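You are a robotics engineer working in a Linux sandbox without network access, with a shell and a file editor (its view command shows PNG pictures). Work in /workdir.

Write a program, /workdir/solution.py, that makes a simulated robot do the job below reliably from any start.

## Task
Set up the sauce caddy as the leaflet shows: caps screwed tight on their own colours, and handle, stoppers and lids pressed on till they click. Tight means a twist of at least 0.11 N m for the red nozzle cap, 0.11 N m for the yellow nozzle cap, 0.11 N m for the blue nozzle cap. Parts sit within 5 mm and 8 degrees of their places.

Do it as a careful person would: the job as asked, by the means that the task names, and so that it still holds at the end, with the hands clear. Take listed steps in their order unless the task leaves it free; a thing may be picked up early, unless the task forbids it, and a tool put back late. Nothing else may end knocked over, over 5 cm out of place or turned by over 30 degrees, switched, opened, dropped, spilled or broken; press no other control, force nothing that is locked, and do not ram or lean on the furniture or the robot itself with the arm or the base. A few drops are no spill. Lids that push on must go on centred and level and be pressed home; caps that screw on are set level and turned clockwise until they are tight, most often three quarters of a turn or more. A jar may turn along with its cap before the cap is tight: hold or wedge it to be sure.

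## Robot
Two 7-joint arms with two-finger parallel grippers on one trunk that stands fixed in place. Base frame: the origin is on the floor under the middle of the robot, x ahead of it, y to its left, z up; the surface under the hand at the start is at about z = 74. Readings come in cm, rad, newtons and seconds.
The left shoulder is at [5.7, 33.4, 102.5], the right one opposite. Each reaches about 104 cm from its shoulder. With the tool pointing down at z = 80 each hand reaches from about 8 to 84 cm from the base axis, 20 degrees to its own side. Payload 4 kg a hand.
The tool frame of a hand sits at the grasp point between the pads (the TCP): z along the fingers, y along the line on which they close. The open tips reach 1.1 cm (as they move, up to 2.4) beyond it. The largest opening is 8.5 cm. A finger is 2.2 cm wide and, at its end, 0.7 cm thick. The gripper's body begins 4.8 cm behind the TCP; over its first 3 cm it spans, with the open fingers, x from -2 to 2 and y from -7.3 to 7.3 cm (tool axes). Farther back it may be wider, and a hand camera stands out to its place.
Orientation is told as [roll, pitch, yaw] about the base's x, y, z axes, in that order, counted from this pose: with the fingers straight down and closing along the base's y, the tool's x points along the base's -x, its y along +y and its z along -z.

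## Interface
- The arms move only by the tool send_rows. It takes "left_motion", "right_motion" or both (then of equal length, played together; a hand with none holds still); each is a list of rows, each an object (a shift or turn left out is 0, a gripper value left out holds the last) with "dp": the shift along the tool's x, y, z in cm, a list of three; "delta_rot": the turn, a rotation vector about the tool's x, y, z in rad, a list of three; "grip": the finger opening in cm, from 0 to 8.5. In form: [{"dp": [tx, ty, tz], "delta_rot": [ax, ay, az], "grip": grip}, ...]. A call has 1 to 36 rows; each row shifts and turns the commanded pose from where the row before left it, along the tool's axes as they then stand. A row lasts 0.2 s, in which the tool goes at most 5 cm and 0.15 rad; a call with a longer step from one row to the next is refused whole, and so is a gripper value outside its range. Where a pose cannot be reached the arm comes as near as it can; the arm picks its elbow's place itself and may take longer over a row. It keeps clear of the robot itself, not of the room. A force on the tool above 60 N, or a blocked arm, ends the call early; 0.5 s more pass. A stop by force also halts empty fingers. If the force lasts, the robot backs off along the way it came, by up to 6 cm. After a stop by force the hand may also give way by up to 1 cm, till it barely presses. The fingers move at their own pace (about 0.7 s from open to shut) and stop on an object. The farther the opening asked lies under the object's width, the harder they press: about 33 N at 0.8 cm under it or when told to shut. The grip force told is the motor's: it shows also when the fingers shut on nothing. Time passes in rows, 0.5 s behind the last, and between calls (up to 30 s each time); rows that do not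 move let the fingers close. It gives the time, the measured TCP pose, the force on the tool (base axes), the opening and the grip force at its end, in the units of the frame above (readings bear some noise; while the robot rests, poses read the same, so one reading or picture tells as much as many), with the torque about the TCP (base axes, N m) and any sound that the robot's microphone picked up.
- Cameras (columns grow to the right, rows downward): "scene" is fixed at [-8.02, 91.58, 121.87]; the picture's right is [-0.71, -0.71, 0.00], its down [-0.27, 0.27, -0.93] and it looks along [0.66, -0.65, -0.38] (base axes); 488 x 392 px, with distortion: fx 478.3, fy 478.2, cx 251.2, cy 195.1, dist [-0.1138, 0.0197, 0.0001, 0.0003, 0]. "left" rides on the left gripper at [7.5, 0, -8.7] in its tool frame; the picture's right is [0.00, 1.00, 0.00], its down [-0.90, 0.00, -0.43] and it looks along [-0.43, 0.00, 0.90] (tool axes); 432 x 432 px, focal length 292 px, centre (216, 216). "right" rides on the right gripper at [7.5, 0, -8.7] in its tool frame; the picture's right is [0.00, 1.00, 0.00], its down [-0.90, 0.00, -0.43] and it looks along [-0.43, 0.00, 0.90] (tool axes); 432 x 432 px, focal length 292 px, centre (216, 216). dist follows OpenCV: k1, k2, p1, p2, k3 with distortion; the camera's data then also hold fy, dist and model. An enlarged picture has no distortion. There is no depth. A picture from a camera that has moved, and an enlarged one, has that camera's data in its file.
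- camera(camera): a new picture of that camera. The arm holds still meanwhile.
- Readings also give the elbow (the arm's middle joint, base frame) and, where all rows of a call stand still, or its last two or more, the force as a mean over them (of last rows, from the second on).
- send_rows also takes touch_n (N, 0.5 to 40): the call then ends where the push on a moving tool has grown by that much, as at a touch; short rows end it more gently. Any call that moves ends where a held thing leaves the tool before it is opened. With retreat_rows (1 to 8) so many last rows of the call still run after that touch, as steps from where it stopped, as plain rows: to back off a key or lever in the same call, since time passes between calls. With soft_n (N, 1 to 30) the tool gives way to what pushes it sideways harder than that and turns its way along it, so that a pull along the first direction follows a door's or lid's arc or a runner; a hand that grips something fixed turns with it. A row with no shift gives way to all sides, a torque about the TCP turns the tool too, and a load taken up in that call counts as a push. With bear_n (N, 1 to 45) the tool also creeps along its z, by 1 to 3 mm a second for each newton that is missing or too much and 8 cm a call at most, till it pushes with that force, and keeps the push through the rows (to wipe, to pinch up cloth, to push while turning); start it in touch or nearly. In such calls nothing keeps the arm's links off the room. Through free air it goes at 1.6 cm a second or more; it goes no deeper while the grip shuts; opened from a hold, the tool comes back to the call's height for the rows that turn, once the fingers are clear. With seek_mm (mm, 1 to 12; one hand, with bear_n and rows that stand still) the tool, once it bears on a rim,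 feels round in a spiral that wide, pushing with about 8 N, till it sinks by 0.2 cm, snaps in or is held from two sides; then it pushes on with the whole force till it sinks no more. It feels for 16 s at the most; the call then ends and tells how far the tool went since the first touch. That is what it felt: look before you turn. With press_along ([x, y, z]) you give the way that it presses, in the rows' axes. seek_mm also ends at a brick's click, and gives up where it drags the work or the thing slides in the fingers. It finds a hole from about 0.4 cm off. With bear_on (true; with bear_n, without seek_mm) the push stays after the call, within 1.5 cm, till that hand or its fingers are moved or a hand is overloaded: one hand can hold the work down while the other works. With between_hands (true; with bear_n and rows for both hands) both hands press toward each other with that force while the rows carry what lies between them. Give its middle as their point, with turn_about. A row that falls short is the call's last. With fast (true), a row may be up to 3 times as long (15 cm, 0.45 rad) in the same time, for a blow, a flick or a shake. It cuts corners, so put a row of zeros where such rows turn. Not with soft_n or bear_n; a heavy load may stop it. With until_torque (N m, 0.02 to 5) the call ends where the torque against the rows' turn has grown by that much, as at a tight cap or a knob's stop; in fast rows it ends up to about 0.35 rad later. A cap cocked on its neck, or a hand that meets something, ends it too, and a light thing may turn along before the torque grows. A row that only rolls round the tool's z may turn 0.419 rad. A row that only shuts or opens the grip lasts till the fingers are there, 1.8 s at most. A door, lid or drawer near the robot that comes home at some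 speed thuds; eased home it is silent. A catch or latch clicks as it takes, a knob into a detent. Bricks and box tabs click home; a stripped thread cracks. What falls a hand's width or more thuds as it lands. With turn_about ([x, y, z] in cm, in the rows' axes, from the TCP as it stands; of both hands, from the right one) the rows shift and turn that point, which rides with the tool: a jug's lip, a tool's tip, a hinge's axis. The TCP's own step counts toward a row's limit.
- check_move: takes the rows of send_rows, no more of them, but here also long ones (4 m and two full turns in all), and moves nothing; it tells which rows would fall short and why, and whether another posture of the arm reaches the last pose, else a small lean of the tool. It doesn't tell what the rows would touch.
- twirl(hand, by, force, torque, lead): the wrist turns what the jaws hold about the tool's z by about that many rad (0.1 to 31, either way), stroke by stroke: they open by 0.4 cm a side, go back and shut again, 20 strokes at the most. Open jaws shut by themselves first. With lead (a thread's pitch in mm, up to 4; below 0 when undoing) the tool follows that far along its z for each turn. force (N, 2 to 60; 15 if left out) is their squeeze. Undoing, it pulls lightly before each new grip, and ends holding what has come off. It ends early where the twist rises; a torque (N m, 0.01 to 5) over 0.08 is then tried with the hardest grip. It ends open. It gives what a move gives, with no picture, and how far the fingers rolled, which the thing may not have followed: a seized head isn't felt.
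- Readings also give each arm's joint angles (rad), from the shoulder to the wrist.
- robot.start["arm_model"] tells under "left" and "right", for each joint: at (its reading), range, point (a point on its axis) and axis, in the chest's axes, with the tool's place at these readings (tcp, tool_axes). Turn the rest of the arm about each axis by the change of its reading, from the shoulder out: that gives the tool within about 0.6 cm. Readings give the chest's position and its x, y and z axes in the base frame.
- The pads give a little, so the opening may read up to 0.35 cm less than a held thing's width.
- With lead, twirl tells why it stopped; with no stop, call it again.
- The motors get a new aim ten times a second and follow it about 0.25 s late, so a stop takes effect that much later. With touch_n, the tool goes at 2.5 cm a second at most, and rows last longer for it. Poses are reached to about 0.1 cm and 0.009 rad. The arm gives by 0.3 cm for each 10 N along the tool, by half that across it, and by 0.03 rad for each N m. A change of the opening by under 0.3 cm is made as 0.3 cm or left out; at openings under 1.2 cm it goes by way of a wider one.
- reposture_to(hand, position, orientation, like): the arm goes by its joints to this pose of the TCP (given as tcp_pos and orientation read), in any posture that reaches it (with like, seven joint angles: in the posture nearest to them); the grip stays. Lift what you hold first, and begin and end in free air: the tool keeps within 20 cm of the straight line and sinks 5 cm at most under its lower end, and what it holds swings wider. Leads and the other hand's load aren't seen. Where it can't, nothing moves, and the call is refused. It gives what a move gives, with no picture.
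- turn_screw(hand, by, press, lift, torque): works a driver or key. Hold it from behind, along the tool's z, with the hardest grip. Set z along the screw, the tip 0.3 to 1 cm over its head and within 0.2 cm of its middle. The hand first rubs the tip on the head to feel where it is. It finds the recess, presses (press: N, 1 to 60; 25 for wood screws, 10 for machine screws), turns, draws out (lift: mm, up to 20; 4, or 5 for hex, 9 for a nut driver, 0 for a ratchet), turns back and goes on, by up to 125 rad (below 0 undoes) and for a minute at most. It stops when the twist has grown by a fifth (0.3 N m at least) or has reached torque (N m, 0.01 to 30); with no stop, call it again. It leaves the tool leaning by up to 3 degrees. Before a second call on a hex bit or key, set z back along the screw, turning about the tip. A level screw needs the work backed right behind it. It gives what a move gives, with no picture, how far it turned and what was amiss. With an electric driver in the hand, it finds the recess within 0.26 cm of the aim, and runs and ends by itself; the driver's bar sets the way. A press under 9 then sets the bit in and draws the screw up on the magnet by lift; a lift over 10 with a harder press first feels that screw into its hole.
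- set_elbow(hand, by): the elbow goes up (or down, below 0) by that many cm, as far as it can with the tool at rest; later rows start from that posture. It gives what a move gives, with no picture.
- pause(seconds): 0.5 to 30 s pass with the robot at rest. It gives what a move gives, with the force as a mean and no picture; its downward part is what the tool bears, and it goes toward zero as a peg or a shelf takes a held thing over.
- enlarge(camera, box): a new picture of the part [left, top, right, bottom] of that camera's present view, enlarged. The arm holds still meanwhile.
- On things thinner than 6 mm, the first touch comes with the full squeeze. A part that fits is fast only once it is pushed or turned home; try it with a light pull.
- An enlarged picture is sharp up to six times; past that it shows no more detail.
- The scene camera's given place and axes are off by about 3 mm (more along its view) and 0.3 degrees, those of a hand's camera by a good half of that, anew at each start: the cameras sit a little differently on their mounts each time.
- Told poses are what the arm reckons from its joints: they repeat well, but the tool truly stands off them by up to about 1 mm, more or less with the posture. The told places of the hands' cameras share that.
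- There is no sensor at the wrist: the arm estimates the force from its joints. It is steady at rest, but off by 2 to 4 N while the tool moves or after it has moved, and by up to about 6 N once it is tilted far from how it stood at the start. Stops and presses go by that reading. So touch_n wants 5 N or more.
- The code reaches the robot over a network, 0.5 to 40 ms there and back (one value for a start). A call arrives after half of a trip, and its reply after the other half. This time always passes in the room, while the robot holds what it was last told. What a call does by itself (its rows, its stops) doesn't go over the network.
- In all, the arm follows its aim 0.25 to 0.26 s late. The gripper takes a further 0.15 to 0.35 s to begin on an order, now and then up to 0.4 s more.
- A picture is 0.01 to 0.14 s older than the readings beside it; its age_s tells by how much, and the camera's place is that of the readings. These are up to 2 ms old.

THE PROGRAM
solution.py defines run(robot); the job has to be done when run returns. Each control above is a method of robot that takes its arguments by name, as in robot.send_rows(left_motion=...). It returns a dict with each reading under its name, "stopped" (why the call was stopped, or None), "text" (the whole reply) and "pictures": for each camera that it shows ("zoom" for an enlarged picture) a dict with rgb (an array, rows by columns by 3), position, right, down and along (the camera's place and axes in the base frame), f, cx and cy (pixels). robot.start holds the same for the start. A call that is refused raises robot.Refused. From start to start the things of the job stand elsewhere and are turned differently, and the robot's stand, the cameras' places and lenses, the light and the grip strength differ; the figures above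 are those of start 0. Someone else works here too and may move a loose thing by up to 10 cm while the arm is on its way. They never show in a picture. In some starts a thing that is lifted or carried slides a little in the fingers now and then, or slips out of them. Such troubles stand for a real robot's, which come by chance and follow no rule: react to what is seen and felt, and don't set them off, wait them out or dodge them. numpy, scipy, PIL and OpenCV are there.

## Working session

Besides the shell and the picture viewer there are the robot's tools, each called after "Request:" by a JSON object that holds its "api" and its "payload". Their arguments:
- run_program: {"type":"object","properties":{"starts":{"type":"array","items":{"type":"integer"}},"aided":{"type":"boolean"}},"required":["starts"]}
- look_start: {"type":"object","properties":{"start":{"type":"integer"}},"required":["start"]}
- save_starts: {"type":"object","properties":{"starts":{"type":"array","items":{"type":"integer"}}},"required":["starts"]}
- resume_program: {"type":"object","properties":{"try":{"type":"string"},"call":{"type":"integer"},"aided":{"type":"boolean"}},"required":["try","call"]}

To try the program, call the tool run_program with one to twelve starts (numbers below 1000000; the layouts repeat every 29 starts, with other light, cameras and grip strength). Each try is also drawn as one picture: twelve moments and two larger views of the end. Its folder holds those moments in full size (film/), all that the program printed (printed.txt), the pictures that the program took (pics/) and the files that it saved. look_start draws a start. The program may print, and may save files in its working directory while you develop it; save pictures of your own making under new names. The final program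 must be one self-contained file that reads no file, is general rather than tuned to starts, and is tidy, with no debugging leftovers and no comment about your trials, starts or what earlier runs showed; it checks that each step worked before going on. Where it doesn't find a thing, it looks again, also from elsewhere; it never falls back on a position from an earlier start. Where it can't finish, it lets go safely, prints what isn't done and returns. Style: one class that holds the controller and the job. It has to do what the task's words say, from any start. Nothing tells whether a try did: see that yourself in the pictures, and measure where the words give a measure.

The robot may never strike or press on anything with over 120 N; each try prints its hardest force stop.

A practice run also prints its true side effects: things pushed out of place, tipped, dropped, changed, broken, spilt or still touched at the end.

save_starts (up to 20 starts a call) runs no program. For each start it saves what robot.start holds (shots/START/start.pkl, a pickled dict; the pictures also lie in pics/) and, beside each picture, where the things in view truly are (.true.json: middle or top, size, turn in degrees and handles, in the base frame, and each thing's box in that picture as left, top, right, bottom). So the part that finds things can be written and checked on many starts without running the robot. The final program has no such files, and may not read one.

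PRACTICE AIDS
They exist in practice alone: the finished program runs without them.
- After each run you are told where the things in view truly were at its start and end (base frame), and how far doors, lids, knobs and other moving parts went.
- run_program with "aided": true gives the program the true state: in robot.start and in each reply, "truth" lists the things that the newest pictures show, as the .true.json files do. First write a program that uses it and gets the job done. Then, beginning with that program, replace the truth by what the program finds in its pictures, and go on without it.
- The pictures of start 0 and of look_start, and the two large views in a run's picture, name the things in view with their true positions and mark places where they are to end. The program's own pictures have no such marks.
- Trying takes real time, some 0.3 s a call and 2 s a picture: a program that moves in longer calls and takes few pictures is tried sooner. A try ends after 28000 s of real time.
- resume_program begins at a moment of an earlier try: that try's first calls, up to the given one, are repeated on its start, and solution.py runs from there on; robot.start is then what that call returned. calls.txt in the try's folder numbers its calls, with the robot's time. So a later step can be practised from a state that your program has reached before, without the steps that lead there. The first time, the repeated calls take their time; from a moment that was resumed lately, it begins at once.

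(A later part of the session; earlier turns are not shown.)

```bash
cd /workdir; ls; ls dev; cat dev/opt.json; wc -l dev/{core,parts,kin,head,arm,see,plan,job}.py; nproc; free -g
```

```text
dev
pics
runs
shots
solution.py
start0
__pycache__
arm.py
build.py
built.py
core.py
dv.py
e1.py
ed.py
good_015.py
head.py
job.py
kin.py
layouts.py
lib0.py
lib1.py
lint.py
opt.json
parts.py
pic.py
plan.py
rep.py
see.py
see_old.txt
sheet.py
survey0.py
t_all.py
t_dry.py
t_fits.py
t_leaf.py
t_lying.py
t_plan.py
t_seek.py
t_survey.py
t_tune.py
tail.py
trace_tools.py
vis0.py
{"draw":1,"setbacks":4,"resume":"/workdir/runs/016_start14/state_left_divider.pkl","exp":"e1.py"}
  441 dev/core.py
   84 dev/parts.py
  113 dev/kin.py
   43 dev/head.py
  161 dev/arm.py
  319 dev/see.py
  188 dev/plan.py
  339 dev/job.py
 1688 total
2
               total        used        free      shared  buff/cache   available
Mem:               3           0           3           0           0           3
Swap:              0           0           0
```

```bash
cd /workdir/dev; cat core.py parts.py
```

```text
from functools import lru_cache
from itertools import product
from types import SimpleNamespace as Record

import cv2
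import numpy as np
from numpy.linalg import inv as inverse, norm
from scipy.spatial import ConvexHull
from scipy.spatial.transform import Rotation

X, Y, Z = np.eye(3)
TABLE, BOARD, FLOOR = 74.0, 74.8, 0.4
ROW, PITCH = 3.05, 5.9
BOARD_SIZE = 15.5, 42
WORK_AREA = (-20, -58), (36, 60)
SIDE, OTHER = {"left": 1, "right": -1}, {"left": "right", "right": "left"}
UPPER_ARM, FOREARM, WRIST, REACH = 42.08, 31.43, 31.0, 72.8
CRUISE, STANDOFF, HUB = 92.5, 8.0, np.array([42, 22, 111.0])
STATIONS = np.array([(6, 10, 0.25), (-6, 38, 0.25), (-2, 42, 1.6), (-5, 20, 1.6), (-7, 12, 3.2), (8, 36, 2.9)])
SIDE_HOLDS = [(4.96, 3.6, 1.2), (4.96, 3.6, 0.6)]
STOP_COST = 3
LEAD, CAP_HOME, TIGHT = 0.33, 10.62, 0.2
TILTS = [0] + [sign * tilt for tilt in (0.17, 0.35, 0.55, 0.8, 1.05, 1.3, np.pi / 2, 1.8, 2.05) for sign in (1, -1)]


# ---------------------------------------------------------------- poses

def unit(v):
    return v / np.maximum(norm(v, axis=-1, keepdims=True), 1e-9)


def turn(vector):
    return cv2.Rodrigues(np.asarray(vector, float))[0]


def turn_vector(matrix):
    return Rotation.from_matrix(matrix).as_rotvec()


def pose(position=(0, 0, 0), axes=np.eye(3)):
    T = np.eye(4)
    T[:3, :3], T[:3, 3] = axes, position
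    return T


def apply(T, points):
    return np.asarray(points, float) @ T[:3, :3].T + T[:3, 3]


def nudged(T, step):
    """T shifted by step[:3] and turned about its own origin by step[3:]."""
    return pose(T[:3, 3] + step[:3], turn(step[3:]) @ T[:3, :3])


def offset(T, origin):
    """The step that nudges origin to T."""
    return np.r_[T[:3, 3] - origin[:3, 3], turn_vector(T[:3, :3] @ origin[:3, :3].T)]


def raised(T, by):
    return pose(T[:3, 3] + Z * by, T[:3, :3])


def upright(position, yaw=0.0):
    return pose(position, turn(Z * yaw))


def downward(position, yaw):
    """The pose of a hand that points straight down."""
    return pose(position, turn(Z * yaw) * (-1, 1, -1))


def angle(a, b, about):
    return np.arctan2(np.cross(a, b) @ about, a @ b)


def swing(a, b):
    """The rotation vector that takes the direction a to the direction b."""
    about = unit(np.cross(a, b) + 1e-7 * np.roll(a, 1) * (1, -1, 1))
    return about * angle(a, b, about)


def steps(poses, length, arc):
    """The path through the poses in steps of at most this length and this arc."""
    path = [poses[0]]
    for a, b in zip(poses, poses[1:]):
        step = offset(b, a)
        count = int(max(norm(step[:3]) / length, norm(step[3:]) / arc)) + 1
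        path += [nudged(a, step * (i + 1) / count) for i in range(count)]
    return path


def rows(path):
    moves = [inverse(a) @ b for a, b in zip(path, path[1:])]
    return [{"dp": move[:3, 3].tolist(), "delta_rot": turn_vector(move[:3, :3]).tolist()} for move in moves]


# ---------------------------------------------------------------- shapes

def box(x, y, z):
    return np.array([(a, b, c) for a in x for b in y for c in z], float)


def ring(radius, z, count=20):
    angle = np.arange(count) * 2 * np.pi / count
    return np.c_[radius * np.cos(angle), radius * np.sin(angle), np.full(count, z)]


def cloud(pieces, spacing):
    """Points about this far apart all over the surfaces of convex pieces."""
    points = []
    for piece in pieces:
        for triangle in piece[ConvexHull(piece).simplices]:
            sides = norm(triangle - np.roll(triangle, 1, 0), axis=1)
            apex, a, b = np.roll(triangle, -sides.argmin() - 1, 0)
            down, across = (np.linspace(0, 1, int(1.5 * side / spacing) + 2) for side in (sides.max(), sides.min()))
            points.append((apex + down[:, None, None] * (a - apex + across[:, None] * (b - a))).reshape(-1, 3))
    points = np.vstack([*pieces, *points])
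    return points[np.unique((points / spacing).round(), axis=0, return_index=True)[1]]


def solid(pieces):
    """A union of convex pieces, each given by its corners."""
    planes = [np.unique(ConvexHull(p).equations.round(5), axis=0) for p in pieces]
    corners = np.vstack(pieces)
    middle = (corners.min(0) + corners.max(0)) / 2
    return Record(planes=np.vstack(planes), starts=np.cumsum([0] + [len(p) for p in planes[:-1]]), pieces=pieces,
                  corners=corners, middle=middle, bound=norm(corners - middle, axis=1).max(), profile=None)


def lathe(profile, breaks=()):
    """A round shape. Each entry (radius, height, colour) also colours the surface up to the next entry."""
    rz = np.array([p[:2] for p in profile], float)
    cuts = [0, *breaks, len(rz) - 1]
    shape = solid([np.vstack([ring(r, z) for r, z in rz[a:b + 1]]) for a, b in zip(cuts, cuts[1:])])
    shape.profile, shape.colours = rz, np.array([p[2] for p in profile[:-1]])
    shape.along = unit(np.diff(rz, axis=0))
    return shape


def plate(loops, thickness, colour, pieces):
    """A flat shape whose anticlockwise outline (and clockwise holes) lie in its y-z plane."""
    shape, edges = solid(pieces), []
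    for loop in loops:
        points = np.c_[np.zeros(len(loop)), loop]
        for before, a, b in zip(np.roll(points, 1, 0), points, np.roll(points, -1, 0)):
            rim, rim_before = unit(np.cross(b - a, X)), unit(np.cross(a - before, X))
            half = X * thickness / 2
            edges += [(a + half, b + half, rim, X), (a - half, b - half, rim, -X)]
            if np.cross(a - before, b - a)[0] > 0:
                edges.append((a - half, a + half, rim, rim_before))
    samples = []
    for a, b, first, second in edges:
        count = int(norm(b - a) / 0.3 + 0.5)
        samples += [(a + (b - a) * (i + 0.5) / count, unit(b - a), first, second) for i in range(count)]
    shape.edges, shape.colours = np.array(samples).transpose(1, 0, 2), np.array([colour])
    return shape


def mirrored(half):
    return half + [(-y, z) for y, z in half[::-1]]


def distance(shape, T, points):
    """A lower bound of each point's signed distance from the shape."""
    local = apply(inverse(T), points)
    height = local @ shape.planes[:, :3].T + shape.planes[:, 3]
    return np.maximum.reduceat(height, shape.starts, axis=1).min(1)


def blocked(shape, T, points, eye, grow=0.0):
    """Which of the points the shape, grown by a margin, hides from the eye."""
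    back = inverse(T)
    local, source = apply(back, points), apply(back, eye)
    rays = unit(source - local)
    hidden = np.zeros(len(local), bool)
    near = norm(np.cross(shape.middle - local, rays), axis=1) < shape.bound + grow
    if near.any():
        height = local[near] @ shape.planes[:, :3].T + shape.planes[:, 3] - grow
        slope = (source - local[near]) @ shape.planes[:, :3].T
        at = -height / np.where(np.abs(slope) < 1e-9, 1e-9, slope)
        enter = np.maximum.reduceat(np.where(slope < 0, at, 0), shape.starts, axis=1)
        leave = np.minimum.reduceat(np.where(slope >= 0, at, 1), shape.starts, axis=1)
        hidden[near] = (np.maximum(enter, 0) < np.minimum(leave, 1)).any(1)
    return hidden


def outline(shape, T, eye):
    """Points on the shape's contours and colour borders: places, tangents, outward ways and inner colours."""
    e = apply(inverse(T), eye)
    if shape.profile is None:
        points, tangents, first, second = shape.edges
        keep = (((e - points) * first).sum(1) > 0) != (((e - points) * second).sum(1) > 0)
        found = [(points[keep], tangents[keep], (first + second)[keep], np.repeat(shape.colours, keep.sum()))]
    else:
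        found, rz, along = [], shape.profile, shape.along
        normals = along[:, ::-1] * (1, -1)
        for i in range(1, len(rz) - 1):
            radial = ring(1, 0, int(24 + 12 * rz[i, 0]))
            points, tangents = radial * rz[i, 0] + Z * rz[i, 1], radial[:, [1, 0, 2]] * (-1, 1, 0)
            below, above = (radial * n[0] + Z * n[1] for n in normals[i - 1:i + 1])
            low, high = ((e - points) * below).sum(1) > 0, ((e - points) * above).sum(1) > 0
            if normals[i - 1] @ along[i] < -1e-6:
                keep = low != high
                found.append((points[keep], tangents[keep], (below + above)[keep], shape.colours[i - low[keep]]))
            if shape.colours[i - 1] != shape.colours[i]:
                side = i if shape.colours[i - 1] == "white" else i - 1
                outward = (radial * along[side, 0] + Z * along[side, 1]) * (-1 if side == i else 1)
                keep = np.minimum((unit(e - points) * below).sum(1), (unit(e - points) * above).sum(1)) > 0.2
                found.append((points[keep], tangents[keep], outward[keep], np.repeat(shape.colours[side], keep.sum())))
        for (a, b, n, colour) in zip(rz, rz[1:], normals, shape.colours):
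            cosine = (a[0] - n[1] * (e[2] - a[1]) / n[0]) / max(np.hypot(*e[:2]), 1e-6) if abs(n[0]) > 0.05 else 1
            count = int(norm(b - a) / 0.25 + 0.5)
            if abs(cosine) < 1 and count:
                for angle in np.arctan2(e[1], e[0]) + np.arccos(cosine) * np.array([1, -1]):
                    basis = np.array([[np.cos(angle), np.sin(angle), 0], Z])
                    points = (a + (b - a) * (np.arange(count)[:, None] + 0.5) / count) @ basis
                    found.append((points, np.tile(unit(b - a) @ basis, (count, 1)), np.tile(n @ basis, (count, 1)),
                                  np.repeat(colour, count)))
    points, tangents, outward, colours = (np.concatenate(column) for column in zip(*found))
    points = apply(T, points)
    keep = ~blocked(shape, T, points + 0.15 * unit(eye - points), eye, -0.03)
    return points[keep], tangents[keep] @ T[:3, :3].T, outward[keep] @ T[:3, :3].T, colours[keep]


def bottle_shape(body, label):
    return lathe([(0, 0, body), (2.21, 0, body), (2.48, 0.28, body), (2.48, 4.7, label), (2.48, 8.74, body),
                  (2.3, 9.79, body), (1.46, 10.55, "white"), (1.46, 11.64, "white"), (1.29, 11.9, "white"),
                  (0, 11.9, "")], [6])


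def cap_shape(colour):
    return lathe([(r, z, colour) for r, z in [(0, 0), (1.88, 0), (1.88, 1.64), (1.72, 1.84), (0.52, 1.84), (0.4, 2.6),
                                              (0.39, 3.81), (0.27, 4.2), (0, 4.2)]], [4])


def stopper_shape(colour):
    return lathe([(r, z, colour) for r, z in [(0, 0), (0.82, 0), (0.82, 1.73), (0.64, 2.0), (0, 2.0)]])


def jar_shape(colour):
    return lathe([(0, 0, colour), (2.25, 0, colour), (2.44, 0.22, colour), (2.44, 3.6, "white"), (2.44, 5.2, colour),
                  (2.4, 5.45, colour), (2.18, 5.6, colour), (2.18, 6.62, colour), (2.05, 6.8, colour), (0, 6.8, "")], [6])


def lid_shape(colour):
    return lathe([(r, z, colour) for r, z in [(0, 0), (2.52, 0), (2.52, 1.46), (1.5, 1.56), (0, 1.6)]])


def tray_shape(w=6.04, l=9.04, h=4.4, wall=0.25):
    pieces = [box((-w, w), (-l, l), (0, FLOOR))]
    for s in (1, -1):
        pieces += [box((s * w, s * (w - wall)), (-l, l), (0, h)), box((-w, w), (s * l, s * (l - wall)), (0, h))]
    return plate([mirrored([(l, 0), (l, h)])], 2 * w, "teal", pieces)


SHAKER = lathe([(r, z, "steel") for r, z in [(0, 0), (2.1, 0), (2.28, 0.2), (2.28, 7.81), (1.93, 8.57), (1.19, 8.8),
                                             (0, 8.8)]])
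DIVIDER = plate([mirrored([(5.55, 0), (5.7, 0.3), (5.7, 4), (0.57, 4), (0.37, 3.6), (0.37, 2)])], 0.4, "orange",
                [box((-0.2, 0.2), (-5.7, 5.7), (0, 4))])
HANDLE = plate([mirrored([(2.48, 0), (2.68, 0.35), (2.68, 2.05), (3.22, 2.05), (3.22, 0.35), (3.42, 0), (8.55, 0),
                          (8.7, 0.3), (8.7, 4), (6, 4), (4.6, 8), (4.6, 12.4)]), mirrored([(3.6, 10.9), (3.6, 8)])],
               0.6, "black", [box((-0.3, 0.3), (-8.7, 8.7), (0, 4)), box((-0.3, 0.3), (-4.6, 4.6), (10.9, 12.4)),
                              np.vstack([box((-0.3, 0.3), (-6, 6), (4,)), box((-0.3, 0.3), (-4.6, 4.6), (8,))]),
                              box((-0.3, 0.3), (3.6, 4.6), (8, 10.9)), box((-0.3, 0.3), (-4.6, -3.6), (8, 10.9))])
CLIPS = [solid([box((-0.8, 0.8), (-y, y), (0, 1.8))]) for y in (4.6, 7.1)]
STAND = solid([np.vstack([box((-1, 0.5), (-21.5, 21.5), (-0.5, 30.5)), box((12,), (-21.5, 21.5), (5,))])])
NEIGHBOURS = solid([box((-20, 8), (-95, -60), (0, 4.5)), box((8, 45), (-95, -58.5), (0, 12))])


def slab(thickness, width, height, colour):
    return plate([mirrored([(width / 2, 0), (width / 2, height)])], thickness, colour,
                 [box((-thickness / 2, thickness / 2), (-width / 2, width / 2), (0, height))])


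def tip_reach(opening):
    """How far the finger tips stand beyond the TCP."""
    return np.sqrt(5.75 ** 2 - (opening / 2 - 0.57) ** 2) - 3.3


@lru_cache(None)
def gripper(opening):
    """The hand in its tool frame: a solid that hides things from its camera, and balls that cover all of it."""
    w, tip = opening / 2, tip_reach(opening)
    knuckle = 6.9 - 0.02 * (opening - 3.8) ** 2
    finger = [box((-1.1, 1.1), (w, w + 0.7), (tip - 3.75, tip)),
              box((-0.75, 0.75), (w + 0.6, w + 1.35), (tip - 4.2, tip - 0.6)),
              np.vstack([box((-1.8, 1.8), (w + 0.2, w + 1.4), (tip - 3.8, tip - 4.8)), box((-2, 2), (0.6, 2.1), (-7.8,))]),
              np.vstack([box((-1.35, 1.35), (w + 1.2,), (tip - 4.1,)), box((-1.35, 1.35), (w + 3.4,), (tip - 4.7, tip - 5.5)),
                         box((-1.0, 1.0), (3.0, knuckle), (-8.3,)), box((-1.0, 1.0), (knuckle + 0.3,), (tip - 9.6,))])]
    pads, links = (pieces + [p * (1, -1, 1) for p in pieces] for pieces in (finger[:2], finger[2:]))
    links.append(np.vstack([box((-1.6, 1.6), (-2, 2), (-4.8,)), box((-2, 2), (-4.3, 4.3), (-8, -10))]))
    body = [np.vstack([ring(3.8, -9.9), ring(3.8, -14), ring(4.7, -16), ring(4.7, -35)]),
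            box((-5.6, -3), (-1.7, 1.7), (-8.2, -12.5)), box((6.8, 9.4), (-1.3, 1.3), (-8.7, -11.3)),
            box((3, 7.8), (-4.5, 4.5), (-13, -16))]
    shape = solid(pads + links)
    shape.whole = solid(pads + links + body)
    shape.balls = np.vstack([np.pad(cloud(pieces, spacing), ((0, 0), (0, 1)), constant_values=radius)
                             for pieces, spacing, radius in ((pads, 0.45, 0), (links, 0.9, 0.15), (body, 1.8, 0.5))])
    return shape


# ---------------------------------------------------------------- pictures

HUES = {"red": (3, 8, 0.42), "orange": (22, 4, 0.42), "tan": (31, 5, 0.35), "yellow": (45, 7, 0.45),
        "green": (118, 26, 0.2), "teal": (183, 16, 0.25), "blue": (219, 10, 0.36), "pink": (345, 11, 0.19)}
MOUNT = pose((7.5, 0, -8.7), turn(-0.4459 * Y) @ np.c_[Y, -X, Z])


def ramp(value, start, end):
    return np.clip((value - start) / (end - start), 0, 1)


def likeness(pixels, colour, depth=1.0):
    """How much each white-balanced pixel looks like the colour, from 0 to 1. A lower depth lets paler shades pass."""
    hue, saturation, value = np.moveaxis(cv2.cvtColor(pixels, cv2.COLOR_RGB2HSV), -1, 0)
    if colour == "white":
        return ramp(saturation, 0.35, 0.2) * ramp(value, 0.35, 0.5)
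    if colour == "steel":
        return ramp(saturation, 0.45, 0.3) * ramp(value, 0.1, 0.2)
    if colour in ("black", "brown"):
        return ramp(value, 0.68, 0.5) * ramp(saturation * value, 0.17, 0.11)
    middle, width, least = HUES[colour] * np.array([1, 1, depth])
    away = np.abs((hue - middle + 180) % 360 - 180)
    return ramp(away, width + 5, width - 2) * ramp(saturation, least - 0.08, least + 0.05) * ramp(value, 0.05, 0.1)


def white_of(rgb):
    """The colour of the bright, neutral surfaces in a picture."""
    pixels = rgb[::4, ::4].reshape(-1, 3).astype(float)
    grey = pixels[np.ptp(pixels, axis=1) <= np.maximum(0.25 * pixels.max(1), 1)]
    return np.maximum(np.median(grey[grey.sum(1) >= np.percentile(grey.sum(1), 60)], axis=0), 1)


def project(view, points):
    local = (np.asarray(points, float) - view.T[:3, 3]) @ view.T[:3, :3]
    return local[..., :2] / np.maximum(local[..., 2:], 1e-3) * view.f + view.centre


def table_seen(view):
    """Where the rays of every fourth pixel meet the table's plane."""
    pixels = np.dstack(np.meshgrid(*(np.arange(1.5, side, 4) for side in view.size)))
    rays = np.dstack([(pixels - view.centre) / view.f, np.ones(pixels.shape[:2])]) @ view.T[:3, :3].T
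    return view.T[:3, 3] + rays * (TABLE - view.T[2, 3]) / np.minimum(rays[..., 2:], -0.01)


def sample(image, at):
    at = at.astype(np.float32)
    return cv2.remap(image, at[..., 0], at[..., 1], cv2.INTER_LINEAR, borderMode=cv2.BORDER_REPLICATE)


def in_sight(view, points, others):
    """Which of the points lie in the picture with neither the fingers nor other things before them."""
    eye, at = view.T[:3, 3], project(view, points)
    keep = ((points - eye) @ view.T[:3, 2] > 2) & (at > 3).all(1) & (at + 4 < view.size).all(1)
    for hand, tool in view.hands:
        keep[keep] = ~blocked(hand, tool, points[keep], eye, 0.08)
    for other, place in others:
        if keep.any():
            keep[keep] = ~blocked(other, place, points[keep] + 0.5 * unit(eye - points[keep]), eye, 0.03)
    return keep


def contrast_of(change):
    return np.sqrt((change ** 2).sum(-1) - 0.2 * change.sum(-1) ** 2)


def likenesses(pixels, colours):
    """The likeness of each row of pixels to its own colour."""
    like = np.zeros(pixels.shape[:2])
    for colour in set(colours):
        like[colours == colour] = likeness(pixels[colours == colour], colour, 0.6)
    return like


def trust_in(contrast, inside, outside, colours):
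    """How much a step in the picture looks like the border of something of these colours."""
    telling = ~np.isin(colours, ("steel", "white"))[:, None]
    return contrast ** 2 / (contrast ** 2 + 0.07 ** 2) * (0.2 + 0.8 * inside) * (1 - 0.7 * outside * telling)


def rough_match(view, shape, T, shifts, others):
    """How well the shape's outline suits the picture at each of the shifts, and how much of it is in sight."""
    points, tangents, outward, colours = outline(shape, T, view.T[:3, 3])
    keep = in_sight(view, points, others) & (np.arange(len(points)) % (len(points) // 50 + 1) == 0)
    if keep.sum() < 8:
        return np.zeros(len(shifts)), 0
    across = unit(np.cross(points - view.T[:3, 3], tangents))[keep]
    across *= np.sign((across * outward[keep]).sum(1, keepdims=True)) * np.clip(0.08 * shape.bound, 0.25, 0.5)
    inner, outer = (sample(view.image, project(view, (points[keep] + s * across)[:, None] + shifts)) for s in (-1, 1))
    colours = colours[keep]
    trust = trust_in(contrast_of(outer - inner), likenesses(inner, colours), likenesses(outer, colours), colours)
    return trust.sum(0), keep.sum()


def find_edges(view, shape, T, reach, others):
    """Seeks the shape's visible outline in the picture, up to reach cm from where the pose T puts it.

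    Returns the points, the gradients of their shifts (pixels per cm), the shifts seen, each one's weight in a fit,
    how well it confirms the pose and its say in that. Points along one edge share their errors, so they share a say.
    """
    eye = view.T[:3, 3]
    points, tangents, outward, colours = outline(shape, T, eye)
    keep = in_sight(view, points, others)
    points, tangents, outward, colours = (column[keep] for column in (points, tangents, outward, colours))
    local, at = apply(inverse(view.T), points), project(view, points)
    if not len(points):
        return Record(points=points, gradient=points, **dict.fromkeys(("shift", "weight", "confirmed", "say"), np.zeros(0)))
    across = np.cross(points - eye, tangents)
    across *= np.sign((across * outward).sum(1, keepdims=True)) + 1e-9
    across /= np.maximum(norm((across @ view.T[:3, :3])[:, :2], axis=1, keepdims=True), 1e-9)
    normal, scale = (across @ view.T[:3, :3])[:, :2], view.f / local[:, 2]
    span = int(np.clip(reach * np.median(scale), 2.5, 45) + 0.5)
    ticks = np.arange(-span - 4, span + 5)
    line = at[:, None] + ticks[None, :, None] * normal[:, None]
    side = normal[:, None, ::-1] * (1.2, -1.2)
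    strip = (sample(view.image, line - side) + sample(view.image, line) + sample(view.image, line + side)) / 3
    inside = likenesses(strip, colours)

    def shifted(values, by):
        return values[:, 3 + by:values.shape[1] - 3 + by]

    contrast = contrast_of(shifted(strip, 1) - shifted(strip, -1) + 0.5 * (shifted(strip, 2) - shifted(strip, -2)))
    before, after = (shifted(inside, -2) + shifted(inside, -3)) / 2, (shifted(inside, 2) + shifted(inside, 3)) / 2
    trust = trust_in(contrast, before, after, colours)[:, 1:-1]
    low, mid, high = contrast[:, :-2], contrast[:, 1:-1], contrast[:, 2:]
    trust = trust * ((mid >= low) & (mid > high))
    best = (trust * np.exp(-0.8 * (ticks[4:-4] / span) ** 2)).argmax(1)
    low, mid, high, trust = (values[np.arange(len(best)), best] for values in (low, mid, high, trust))
    shift = best - span + np.clip(0.5 * (high - low) / np.maximum(2 * mid - low - high, 1e-6), -0.5, 0.5)
    sector = (np.arctan2(normal[:, 1], normal[:, 0]) * 4 / np.pi).round().astype(int) % 8
    say = np.where(colours == "white", 0.5, 1)
    say = say / (1 + np.bincount(sector, say)[sector] / 4)
    weight = say * trust / (1 + (shift / np.maximum(0.7, reach * scale / 3)) ** 2) / (1 + (0.05 * scale) ** 2)
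    confirmed = ramp(trust, 0.1, 0.3) / (1 + (shift / (0.8 + 0.07 * scale)) ** 4)
    return Record(points=points, gradient=across * scale[:, None], shift=shift, weight=weight, confirmed=confirmed, say=say)


def slopes(edges, frame):
    """How the edges' shifts in the picture grow with a step along and about the frame's axes."""
    return np.c_[edges.gradient @ frame[:3, :3], np.cross(edges.points - frame[:3, 3], edges.gradient) @ frame[:3, :3]]


# ---------------------------------------------------------------- the job's things

def thing(name, shape, holds=(), base=None, seat=(0, 0, 0), yaw=0.0, entry=4.0, fastening=None):
    """Something on the table, at the pose T once it is found.

    Each hold is a width, the lowest height of the pads and how far tilted fingers may pass the middle.
    The seat is the thing's place on its base, and the entry is how deep it goes in there.
    """
    return Record(name=name, shape=shape, skin=cloud(shape.pieces, 0.6), holds=holds, base=base, entry=entry,
                  seat=upright(seat, yaw), fastening=fastening, T=None, mounted=False, fast=False)


def leaflet_steps(tray):
    """The parts in the leaflet's order. The tray's x points to its back row and its y to the left."""
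    sauces = [("peanut", "tan", "yellow", 0), ("chilli", "red", "red", PITCH), ("soy", "brown", "blue", -PITCH)]
    toppings = [("green", PITCH), ("pink", -PITCH)]
    dividers = [thing(f"{side} divider", DIVIDER, [(0.4, 2.1, 0), (0.4, 3.35, 0)], tray, (0, y / 2, FLOOR), np.pi / 2)
                for side, y in (("left", PITCH), ("right", -PITCH))]
    handle = thing("handle", HANDLE, [(0.6, 10.5, 0), (0.6, 11.7, 0)], tray, (0, 0, FLOOR), fastening="press")
    bottles = [thing(f"{sauce} bottle", bottle_shape(body, colour), [(2.92, 10.7, 0.5), (4.96, 7, 1.2), *SIDE_HOLDS],
                     tray, (ROW, y, FLOOR)) for sauce, body, colour, y in sauces]
    caps = [thing(f"{colour} cap", cap_shape(colour), [(3.78, 0.3, 0.5)], bottle, (0, 0, 11.1), entry=0.9,
                  fastening="screw") for bottle, (_, _, colour, _) in zip(bottles, sauces)]
    stoppers = [thing(f"{colour} stopper", stopper_shape(colour), [(1.65, 0.3, 0.6), (1.65, -0.3, 0.6)], cap, (0, 0, 2.75),
                      entry=1.5, fastening="press") for cap, (_, _, colour, _) in zip(caps, sauces)]
    shaker = thing("shaker", SHAKER, [(4.56, 6.2, 0.6), (4.56, 4.6, 1.4), (4.56, 2, 1.2)], tray, (-ROW, 0, FLOOR))
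    jars = [thing(f"{colour} jar", jar_shape(colour), [(4.88, 4.3, 1.0), (4.36, 5.7, 0.5), (4.88, 3, 1.2), (4.88, 1, 1.2)], tray,
                  (-ROW, y, FLOOR)) for colour, y in toppings]
    lids = [thing(f"{colour} lid", lid_shape(colour), [(5.04, 0.3, 0.5)], jar, (0, 0, 5.7), entry=1.2,
                  fastening="press") for jar, (colour, _) in zip(jars, toppings)]
    return [*dividers, handle, *bottles, *caps, *stoppers, shaker, *jars, *lids]


def is_done(part):
    return part.mounted and (part.fast or not part.fastening)


def is_round(item):
    return item.shape.profile is not None


def is_dull(item):
    return item.shape.colours[0] in ("steel", "black", "brown")


def resting(shape, axes, x, y, ground):
    """The pose in which the shape, turned this way, rests on the ground with its middle over x, y."""
    middle = axes @ shape.middle
    return pose((x - middle[0], y - middle[1], ground - (shape.corners @ axes[2]).min()), axes)


def middle_of(item):
    return apply(item.T, item.shape.middle)


def top_of(item):
    """A few points on the item's upper end."""
    points = item.skin[item.skin[:, 2] > item.skin[:, 2].max() - 2.5]
    return points[::len(points) // 40 + 1]


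def tilt_of(T):
    return np.arccos(np.clip(T[2, 2], -1, 1))


def leans(T):
    return abs(np.sin(2 * tilt_of(T))) > 0.1


def is_seat(T):
    """Whether a part at T stands in the caddy rather than on the board or the table."""
    return T[2, 3] > BOARD + FLOOR / 2 and tilt_of(T) < 0.1


def rise_from(part, T):
    """How far straight up the part must go from T to be free."""
    return part.entry + 0.7 if is_seat(T) else 1.0 if is_round(part) else 2.5


def rest_doubt(T, slack):
    """The likely error of a resting thing's pose along and about the base's axes."""
    return (slack, slack, 0.1, 0.05, 0.05, 0.2) if leans(T) else (slack, slack, 0.02, 0.002, 0.002, 0.2)
```

```bash
cd /workdir/dev; cat kin.py head.py arm.py
```

```text
# ---------------------------------------------------------------- the arms

def shoulder(hand):
    return np.array([6, 33 * SIDE[hand], 102.5])


def wrist_of(T):
    return T[:3, 3] - WRIST * T[:3, 2]


def backed(T, by):
    return T @ pose(-Z * by)


def posture(hand, T, flare=0.3):
    """The joint angles for the tool's pose with the elbow up and a little out; None if it is out of reach."""
    side, tool, span = SIDE[hand], T[:3, 2], wrist_of(T) - shoulder(hand)
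    length = norm(span)
    if not 28 < length < REACH + 0.01:
        return None
    ahead = span / length
    left = unit(np.cross(Z, ahead))
    rise = np.arccos((UPPER_ARM ** 2 + length ** 2 - FOREARM ** 2) / (2 * UPPER_ARM * length))
    upper = ahead * np.cos(rise) + (np.cross(ahead, left) * np.cos(flare) + side * left * np.sin(flare)) * np.sin(rise)
    fore = unit(span - UPPER_ARM * upper)
    first, second, third = unit(np.cross([Z, upper, fore], [upper, fore, tool]))
    return np.array([-side * np.arctan2(upper[1], upper[0]), angle(Z, upper, first), side * angle(first, second, upper),
                     angle(upper, fore, second), side * angle(second, third, fore), angle(fore, tool, third),
                     side * angle(third, -T[:3, 1], tool)])


def strain(hand, T):
    """A cost that grows as the pose comes near the arm's limits."""
    joints, wrist = posture(hand, T), wrist_of(T)
    if joints is None:
        return np.inf
    length = norm(wrist - shoulder(hand))
    near = np.array([(length - 70) / 3, (38 - length) / 7, (abs(joints[4]) - 2.1) / 0.6, (joints[5] - 1.65) / 0.3,
                     (0.7 - joints[5]) / 0.4, (abs(joints[6]) - 2.0) / 0.65, (36 - np.hypot(*wrist[:2])) / 10,
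                     (-SIDE[hand] * wrist[1] - 10) / 20])
    return np.inf if near.max() > 1 else (np.maximum(near, 0) ** 2).sum()


def within_reach(hand, T):
    """The pose, leant about the TCP as far as the arm's length calls for."""
    out = T[:3, 3] - shoulder(hand)
    widest = np.arccos(np.clip((out @ out + WRIST ** 2 - REACH ** 2) / (2 * WRIST * norm(out)), -1, 1))
    lean = swing(T[:3, 2], unit(out))
    return nudged(T, np.r_[0, 0, 0, unit(lean) * max(norm(lean) - widest, 0)])


def meeting(hand, tilt=-np.pi / 2):
    """Where a hand holds a part from the side for the other one, high above everything and with its camera below."""
    spot = 46, -6 * SIDE[hand], 103 - 9 * min(tilt + np.pi / 2, 0)
    return downward(spot, (1.75 - np.pi) * SIDE[hand]) @ pose(axes=turn(Y * tilt))


def twisting(a, b, twist):
    """The way from a to b that tips the tool directly and rolls it about its own axis by the twist."""
    tip = swing(a[:3, 2], b[:3, 2])
    return [pose(a[:3, 3] + (b[:3, 3] - a[:3, 3]) * t, turn(tip * t) @ a[:3, :3] @ turn(Z * twist * t))
            for t in np.linspace(0, 1, int(2 * (abs(twist) + norm(tip))) + 2)]


def twists(a, b):
    """The short and the long way of rolling the tool from a to b."""
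    twist = angle(turn(swing(a[:3, 2], b[:3, 2])) @ a[:3, 0], b[:3, 0], b[:3, 2])
    return twist, twist - np.copysign(2 * np.pi, twist)


def grasp(part, hold, tilt):
    """The tool's pose in the part's frame. A positive tilt lifts the camera."""
    width, low, bite = hold
    past = bite * abs(np.sin(tilt))
    if is_round(part) and abs(tilt) > 0.6:
        past = min(past, width / 2 - 0.2 - 1.1 * abs(np.cos(tilt)))
    tips = pose((-np.sign(tilt) * past, 0, low + 1.1 * abs(np.sin(tilt))), turn(Y * tilt) * (-1, 1, -1))
    return upright((0, 0, 0), 0 if is_round(part) else np.pi / 2) @ backed(tips, tip_reach(width))


def grasps(part, holds):
    """The part's grasps in which only the pads touch it, each with its width, its tilt and a cost."""
    for tilt, (rank, hold) in product(TILTS if is_round(part) else TILTS[:9], enumerate(holds)):
        tool, balls = grasp(part, hold, tilt), gripper(round(hold[0] + 0.6, 1)).balls
        if (distance(part.shape, inverse(tool), balls[:, :3]) - balls[:, 3]).min() > 0.05:
            yield Record(tool=tool, width=hold[0], tilt=tilt, cost=0.3 * rank + 0.7 * (tilt != 0),
                         lever=abs(hold[1] + 1.1 - part.shape.middle[2]) * is_round(part))


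def spins(round_=True):
    """The turns about its own z that leave a round or a flat part the same."""
    count = 36 if round_ else 2
    return [upright((0, 0, 0), i * 2 * np.pi / count) for i in range(count)]


def spun_like(part, T, model):
    """The one of the part's equal poses at T that is turned most like the model."""
    local = inverse(T) @ model
    yaw = np.arctan2(local[1, 0] - local[0, 1], local[0, 0] + local[1, 1])
    return T @ upright((0, 0, 0), yaw if is_round(part) else np.round(yaw / np.pi) * np.pi)


def squeezed(part, T):
    """The part's pose in the tool's frame once the pads have centred it and lie flat on it."""
    axes = T[:3, :3]
    if is_round(part):
        change = turn(swing(axes[:, 2], unit(axes[:, 2] * (1, 0, 1))))
    else:
        change = turn(swing(axes[:, 0], Y * np.sign(axes[1, 0])))
    pivot = T[:3, 3] - axes[:, 2] * (axes[:, 2] @ T[:3, 3])
    return pose(pivot * (1, 0, 1) + change @ (T[:3, 3] - pivot), change @ axes)


class SauceCaddy:
    """Finds the caddy's parts with the hand cameras and puts them together."""

    def __init__(self, robot):
        self.robot, self.state = robot, dict(robot.start)
        self.mount_error = {hand: np.zeros(6) for hand in SIDE}
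        self.held, self.parked = dict.fromkeys(SIDE), dict.fromkeys(SIDE, False)
        self.random, self.whim, self.snaps = np.random.default_rng(0), 0.0, 0
        self.white = None
        self.board = thing("board", slab(2 * BOARD_SIZE[0], 2 * BOARD_SIZE[1], BOARD - TABLE, "white"))
        self.leaflet = thing("leaflet", slab(0.3, 42, 30, "white"))
        self.tray = thing("tray", tray_shape())
        self.parts = leaflet_steps(self.tray)
        self.fixtures, self.barred = [], []

    def opening(self, hand):
        return float(np.clip(self.state[f"{hand}_gripper_width"], 0, 8.5))

    def solid_of(self, hand):
        return gripper(round(self.opening(hand), 1)).whole, self.tcp(hand)

    def known(self, *excluded):
        return [item for item in (self.leaflet, self.tray, *self.parts)
                if item.T is not None and not any(item is other for other in excluded)]

    def others(self, *excluded):
        return [(item.shape, item.T) for item in self.known(*excluded)]

    def stack(self, item):
        """The item with all that is mounted on it."""
        return [item] + [each for part in self.parts if part.mounted and part.base is item for each in self.stack(part)]

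    def root(self, item):
        """The bottle or jar that the item is mounted on, or else the item itself."""
        return self.root(item.base) if item.mounted and item.base is not self.tray else item

    def update(self, item, T):
        """Notes the item's new pose. What is mounted on it goes along."""
        for each in self.stack(item)[1:]:
            each.T = T @ inverse(item.T) @ each.T
        item.T = T

    # ------------------------------------------------------------ moving

    def tcp(self, hand):
        axes = Rotation.from_euler("xyz", self.state[f"{hand}_orientation"]).as_matrix() * (-1, 1, -1)
        return pose(self.state[f"{hand}_tcp_pos"], axes)

    def call(self, control, **arguments):
        """Runs one of the robot's controls and keeps track of the readings and of what the hands hold."""
        reply = getattr(self.robot, control)(**arguments)
        self.state.update(reply)
        self.snaps += "snap" in reply["text"]
        for hand, load in self.held.items():
            if load:
                self.update(load.part, self.tcp(hand) @ load.local)
                if self.opening(hand) < load.width * 0.5 or f"({hand} hand): the held thing left" in reply["text"]:
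                    self.held[hand] = None
                    self.update(load.part, self.settled(load.part, load.part.T))
                    raise RuntimeError(f"the {load.part.name} slipped out of the hand")
        return reply

    def send(self, hand, moves, **options):
        """Plays the rows and returns the reason if they were stopped."""
        for first in range(0, len(moves), 36):
            reply = self.call("send_rows", **{f"{hand}_motion": moves[first:first + 36]}, **options)
            if "out of reach" in reply["text"]:
                raise RuntimeError(f"the {hand} arm fell short of a pose")
            if reply["stopped"]:
                return reply["stopped"]
        return None

    def reachable(self, hand, path):
        kept = path[:-1][::len(path) // 30 + 1] + path[-1:]
        return "every row is in reach" in self.robot.check_move(**{f"{hand}_motion": rows(kept)})["text"]

    def glide(self, hand, *poses, pace=4.0, **options):
        """Moves straight through the poses, at this pace in cm a row. Returns the reason if it was stopped."""
        path = [self.tcp(hand)] + [within_reach(hand, T) for T in steps([self.tcp(hand), *poses], pace, 0.035 * pace)[1:]]
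        path = steps(path, 4.9, 0.148)
        if not self.reachable(hand, path):
            raise RuntimeError(f"a pose is out of the {hand} arm's reach")
        return self.send(hand, rows(path) + [{}], **options)

    def align(self, hand, T):
        """Corrects the last bit of the way to a pose close by."""
        for _ in range(3):
            error = offset(T, self.tcp(hand))
            if norm(error[:3]) < 0.08 and norm(error[3:]) < 0.012:
                break
            if self.send(hand, rows(steps([self.tcp(hand), T], 1, 0.05)) + [{}]):
                raise RuntimeError(f"the {hand} hand met something")

    def grip(self, hand, opening):
        self.send(hand, [{"grip": float(np.clip(opening, 0, 8.5))}])

    def body(self, opening, part=None, local=None):
        """Balls in the tool's frame that cover the hand and the part, if any, that it holds in the local pose."""
        balls = [gripper(round(min(opening, 8.5), 1)).balls]
        for each in self.stack(part) if part else []:
            balls.append(np.pad(apply(local @ inverse(part.T) @ each.T, each.skin), ((0, 0), (0, 1))))
        return np.vstack(balls)

    def obstacles(self, *excluded):
        return self.fixtures + self.others(*excluded)

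    def gaps(self, balls, T, obstacles):
        """The room between the balls and the table, the board and each obstacle near them."""
        points, radii = apply(T, balls[:, :3]), balls[:, 3]
        found = [(points[:, 2] - radii).min() - TABLE, 3.0]
        for i, (shape, place) in enumerate([(self.board.shape, self.board.T), *obstacles]):
            if place is not None:
                corners = apply(place, shape.corners)
                near = ((points > corners.min(0) - 3) & (points < corners.max(0) + 3)).all(1)
                if near.any():
                    found.append((distance(shape, place, points[near]) - radii[near]).min())
                    found[1] = found.pop() if i == 0 else found[1]
        return np.array(found)

    def room(self, hand):
        """The balls that cover the hand and its load, and a function that tells the least room round them at a pose."""
        load = self.held[hand]
        balls = self.body(self.opening(hand), *((load.part, load.local) if load else ()))
        obstacles = self.obstacles(*self.stack(load.part) if load else ()) + [self.solid_of(OTHER[hand])]
        return balls, lambda T: self.gaps(balls, T, obstacles).min()

    def routes(self, hand, goal):
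        """The ways to the goal that keep clear of things: straight if it is near, else up, across and down."""
        start, (balls, room) = self.tcp(hand), self.room(hand)
        first, last = (min(room(T), 1.2) - 0.15 for T in (start, goal))

        def clear(poses, needed):
            return all(room(within_reach(hand, T)) > needed for T in steps(poses, 1.5, 0.1))

        def above(T, extra):
            lowest = (apply(T, balls[:, :3])[:, 2] - balls[:, 3]).min()
            return within_reach(hand, raised(T, max(CRUISE + extra - lowest, 0)))

        step = offset(goal, start)
        if norm(step[:2]) < 8 and norm(step[3:]) < 0.8 and clear([start, goal], min(first, last)):
            yield [start, goal]
        joints = posture(hand, goal)
        roll = 0 if joints is None else SIDE[hand] * (joints[6] - self.state[f"{hand}_joint angles"][6])
        for way in (0, 1):
            for extra, detour in ((0, 0), (5, 0), (0, 14), (11, 0), (8, 24)):
                a, b = above(start, extra), above(goal, extra)
                across = twisting(a, b, sorted(twists(a, b), key=lambda twist: abs(twist - roll))[way])
                across = steps(across, 5, 0.3)
                for t, T in zip(np.linspace(0, np.pi, len(across)), across):
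                    T[:2, 3] += unit((HUB * (1, SIDE[hand], 1) - T[:3, 3])[:2]) * detour * np.sin(t)
                if clear(across, 1.0) and clear([start, a], first) and clear([b, goal], last):
                    yield [start, *across, goal]

    def travel(self, hand, goal, opening=None):
        """Brings the hand to the goal through free air, with the other arm out of the way."""
        if opening is not None and abs(opening - self.opening(hand)) > 0.3:
            self.grip(hand, opening)
        if not self.follow(hand, goal):
            self.barred.append((hand, goal))
            self.reposture(hand, goal)
            if not self.follow(hand, goal):
                raise RuntimeError(f"the {hand} hand finds no way to its goal")
            self.barred.pop()
        joints, now = posture(hand, goal), self.state[f"{hand}_joint angles"]
        if joints is not None and np.cos(joints[1]) > np.cos(now[1]) + 0.07:
            self.call("set_elbow", hand=hand, by=UPPER_ARM * (np.cos(joints[1]) - np.cos(now[1])))

    def follow(self, hand, goal):
        """Takes the first route that the arm can follow. Tells whether there was one."""
        for route in self.routes(hand, goal):
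            path = steps([route[0]] + [within_reach(hand, T) for T in steps(route, 4.5, 0.135)[1:]], 4.9, 0.148)
            if self.reachable(hand, path):
                self.parked[hand] = False
                if self.send(hand, rows(path) + [{}]):
                    raise RuntimeError(f"the {hand} hand met something on its way")
                return True
        return False

    def reposture(self, hand, like):
        """Goes to free air and there takes up a posture that suits the given pose."""
        hub = HUB * (1, SIDE[hand], 1)
        if not self.follow(hand, pose(hub, self.tcp(hand)[:3, :3])):
            self.follow(hand, within_reach(hand, raised(self.tcp(hand), hub[2] - self.tcp(hand)[2, 3])))
        self.assume(hand, pose(hub, like[:3, :3]))

    def assume(self, hand, T):
        joints = posture(hand, T)
        self.call("reposture_to", hand=hand, position=T[:3, 3].tolist(), **{} if joints is None else {"like": joints.tolist()},
                  orientation=Rotation.from_matrix(T[:3, :3] * (-1, 1, -1)).as_euler("xyz").tolist())

    def park(self, hand):
        if not self.parked[hand]:
            rest = downward((30, 54 * SIDE[hand], 108), 1.6 * SIDE[hand])
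            self.travel(hand, rest)
            if np.abs(posture(hand, rest) - self.state[f"{hand}_joint angles"]).max() > 0.4:
                self.assume(hand, rest)
            self.parked[hand] = True

    def use(self, hand):
        """Gets the other arm out of the way, unless it holds something."""
        if not self.held[OTHER[hand]]:
            self.park(OTHER[hand])
```

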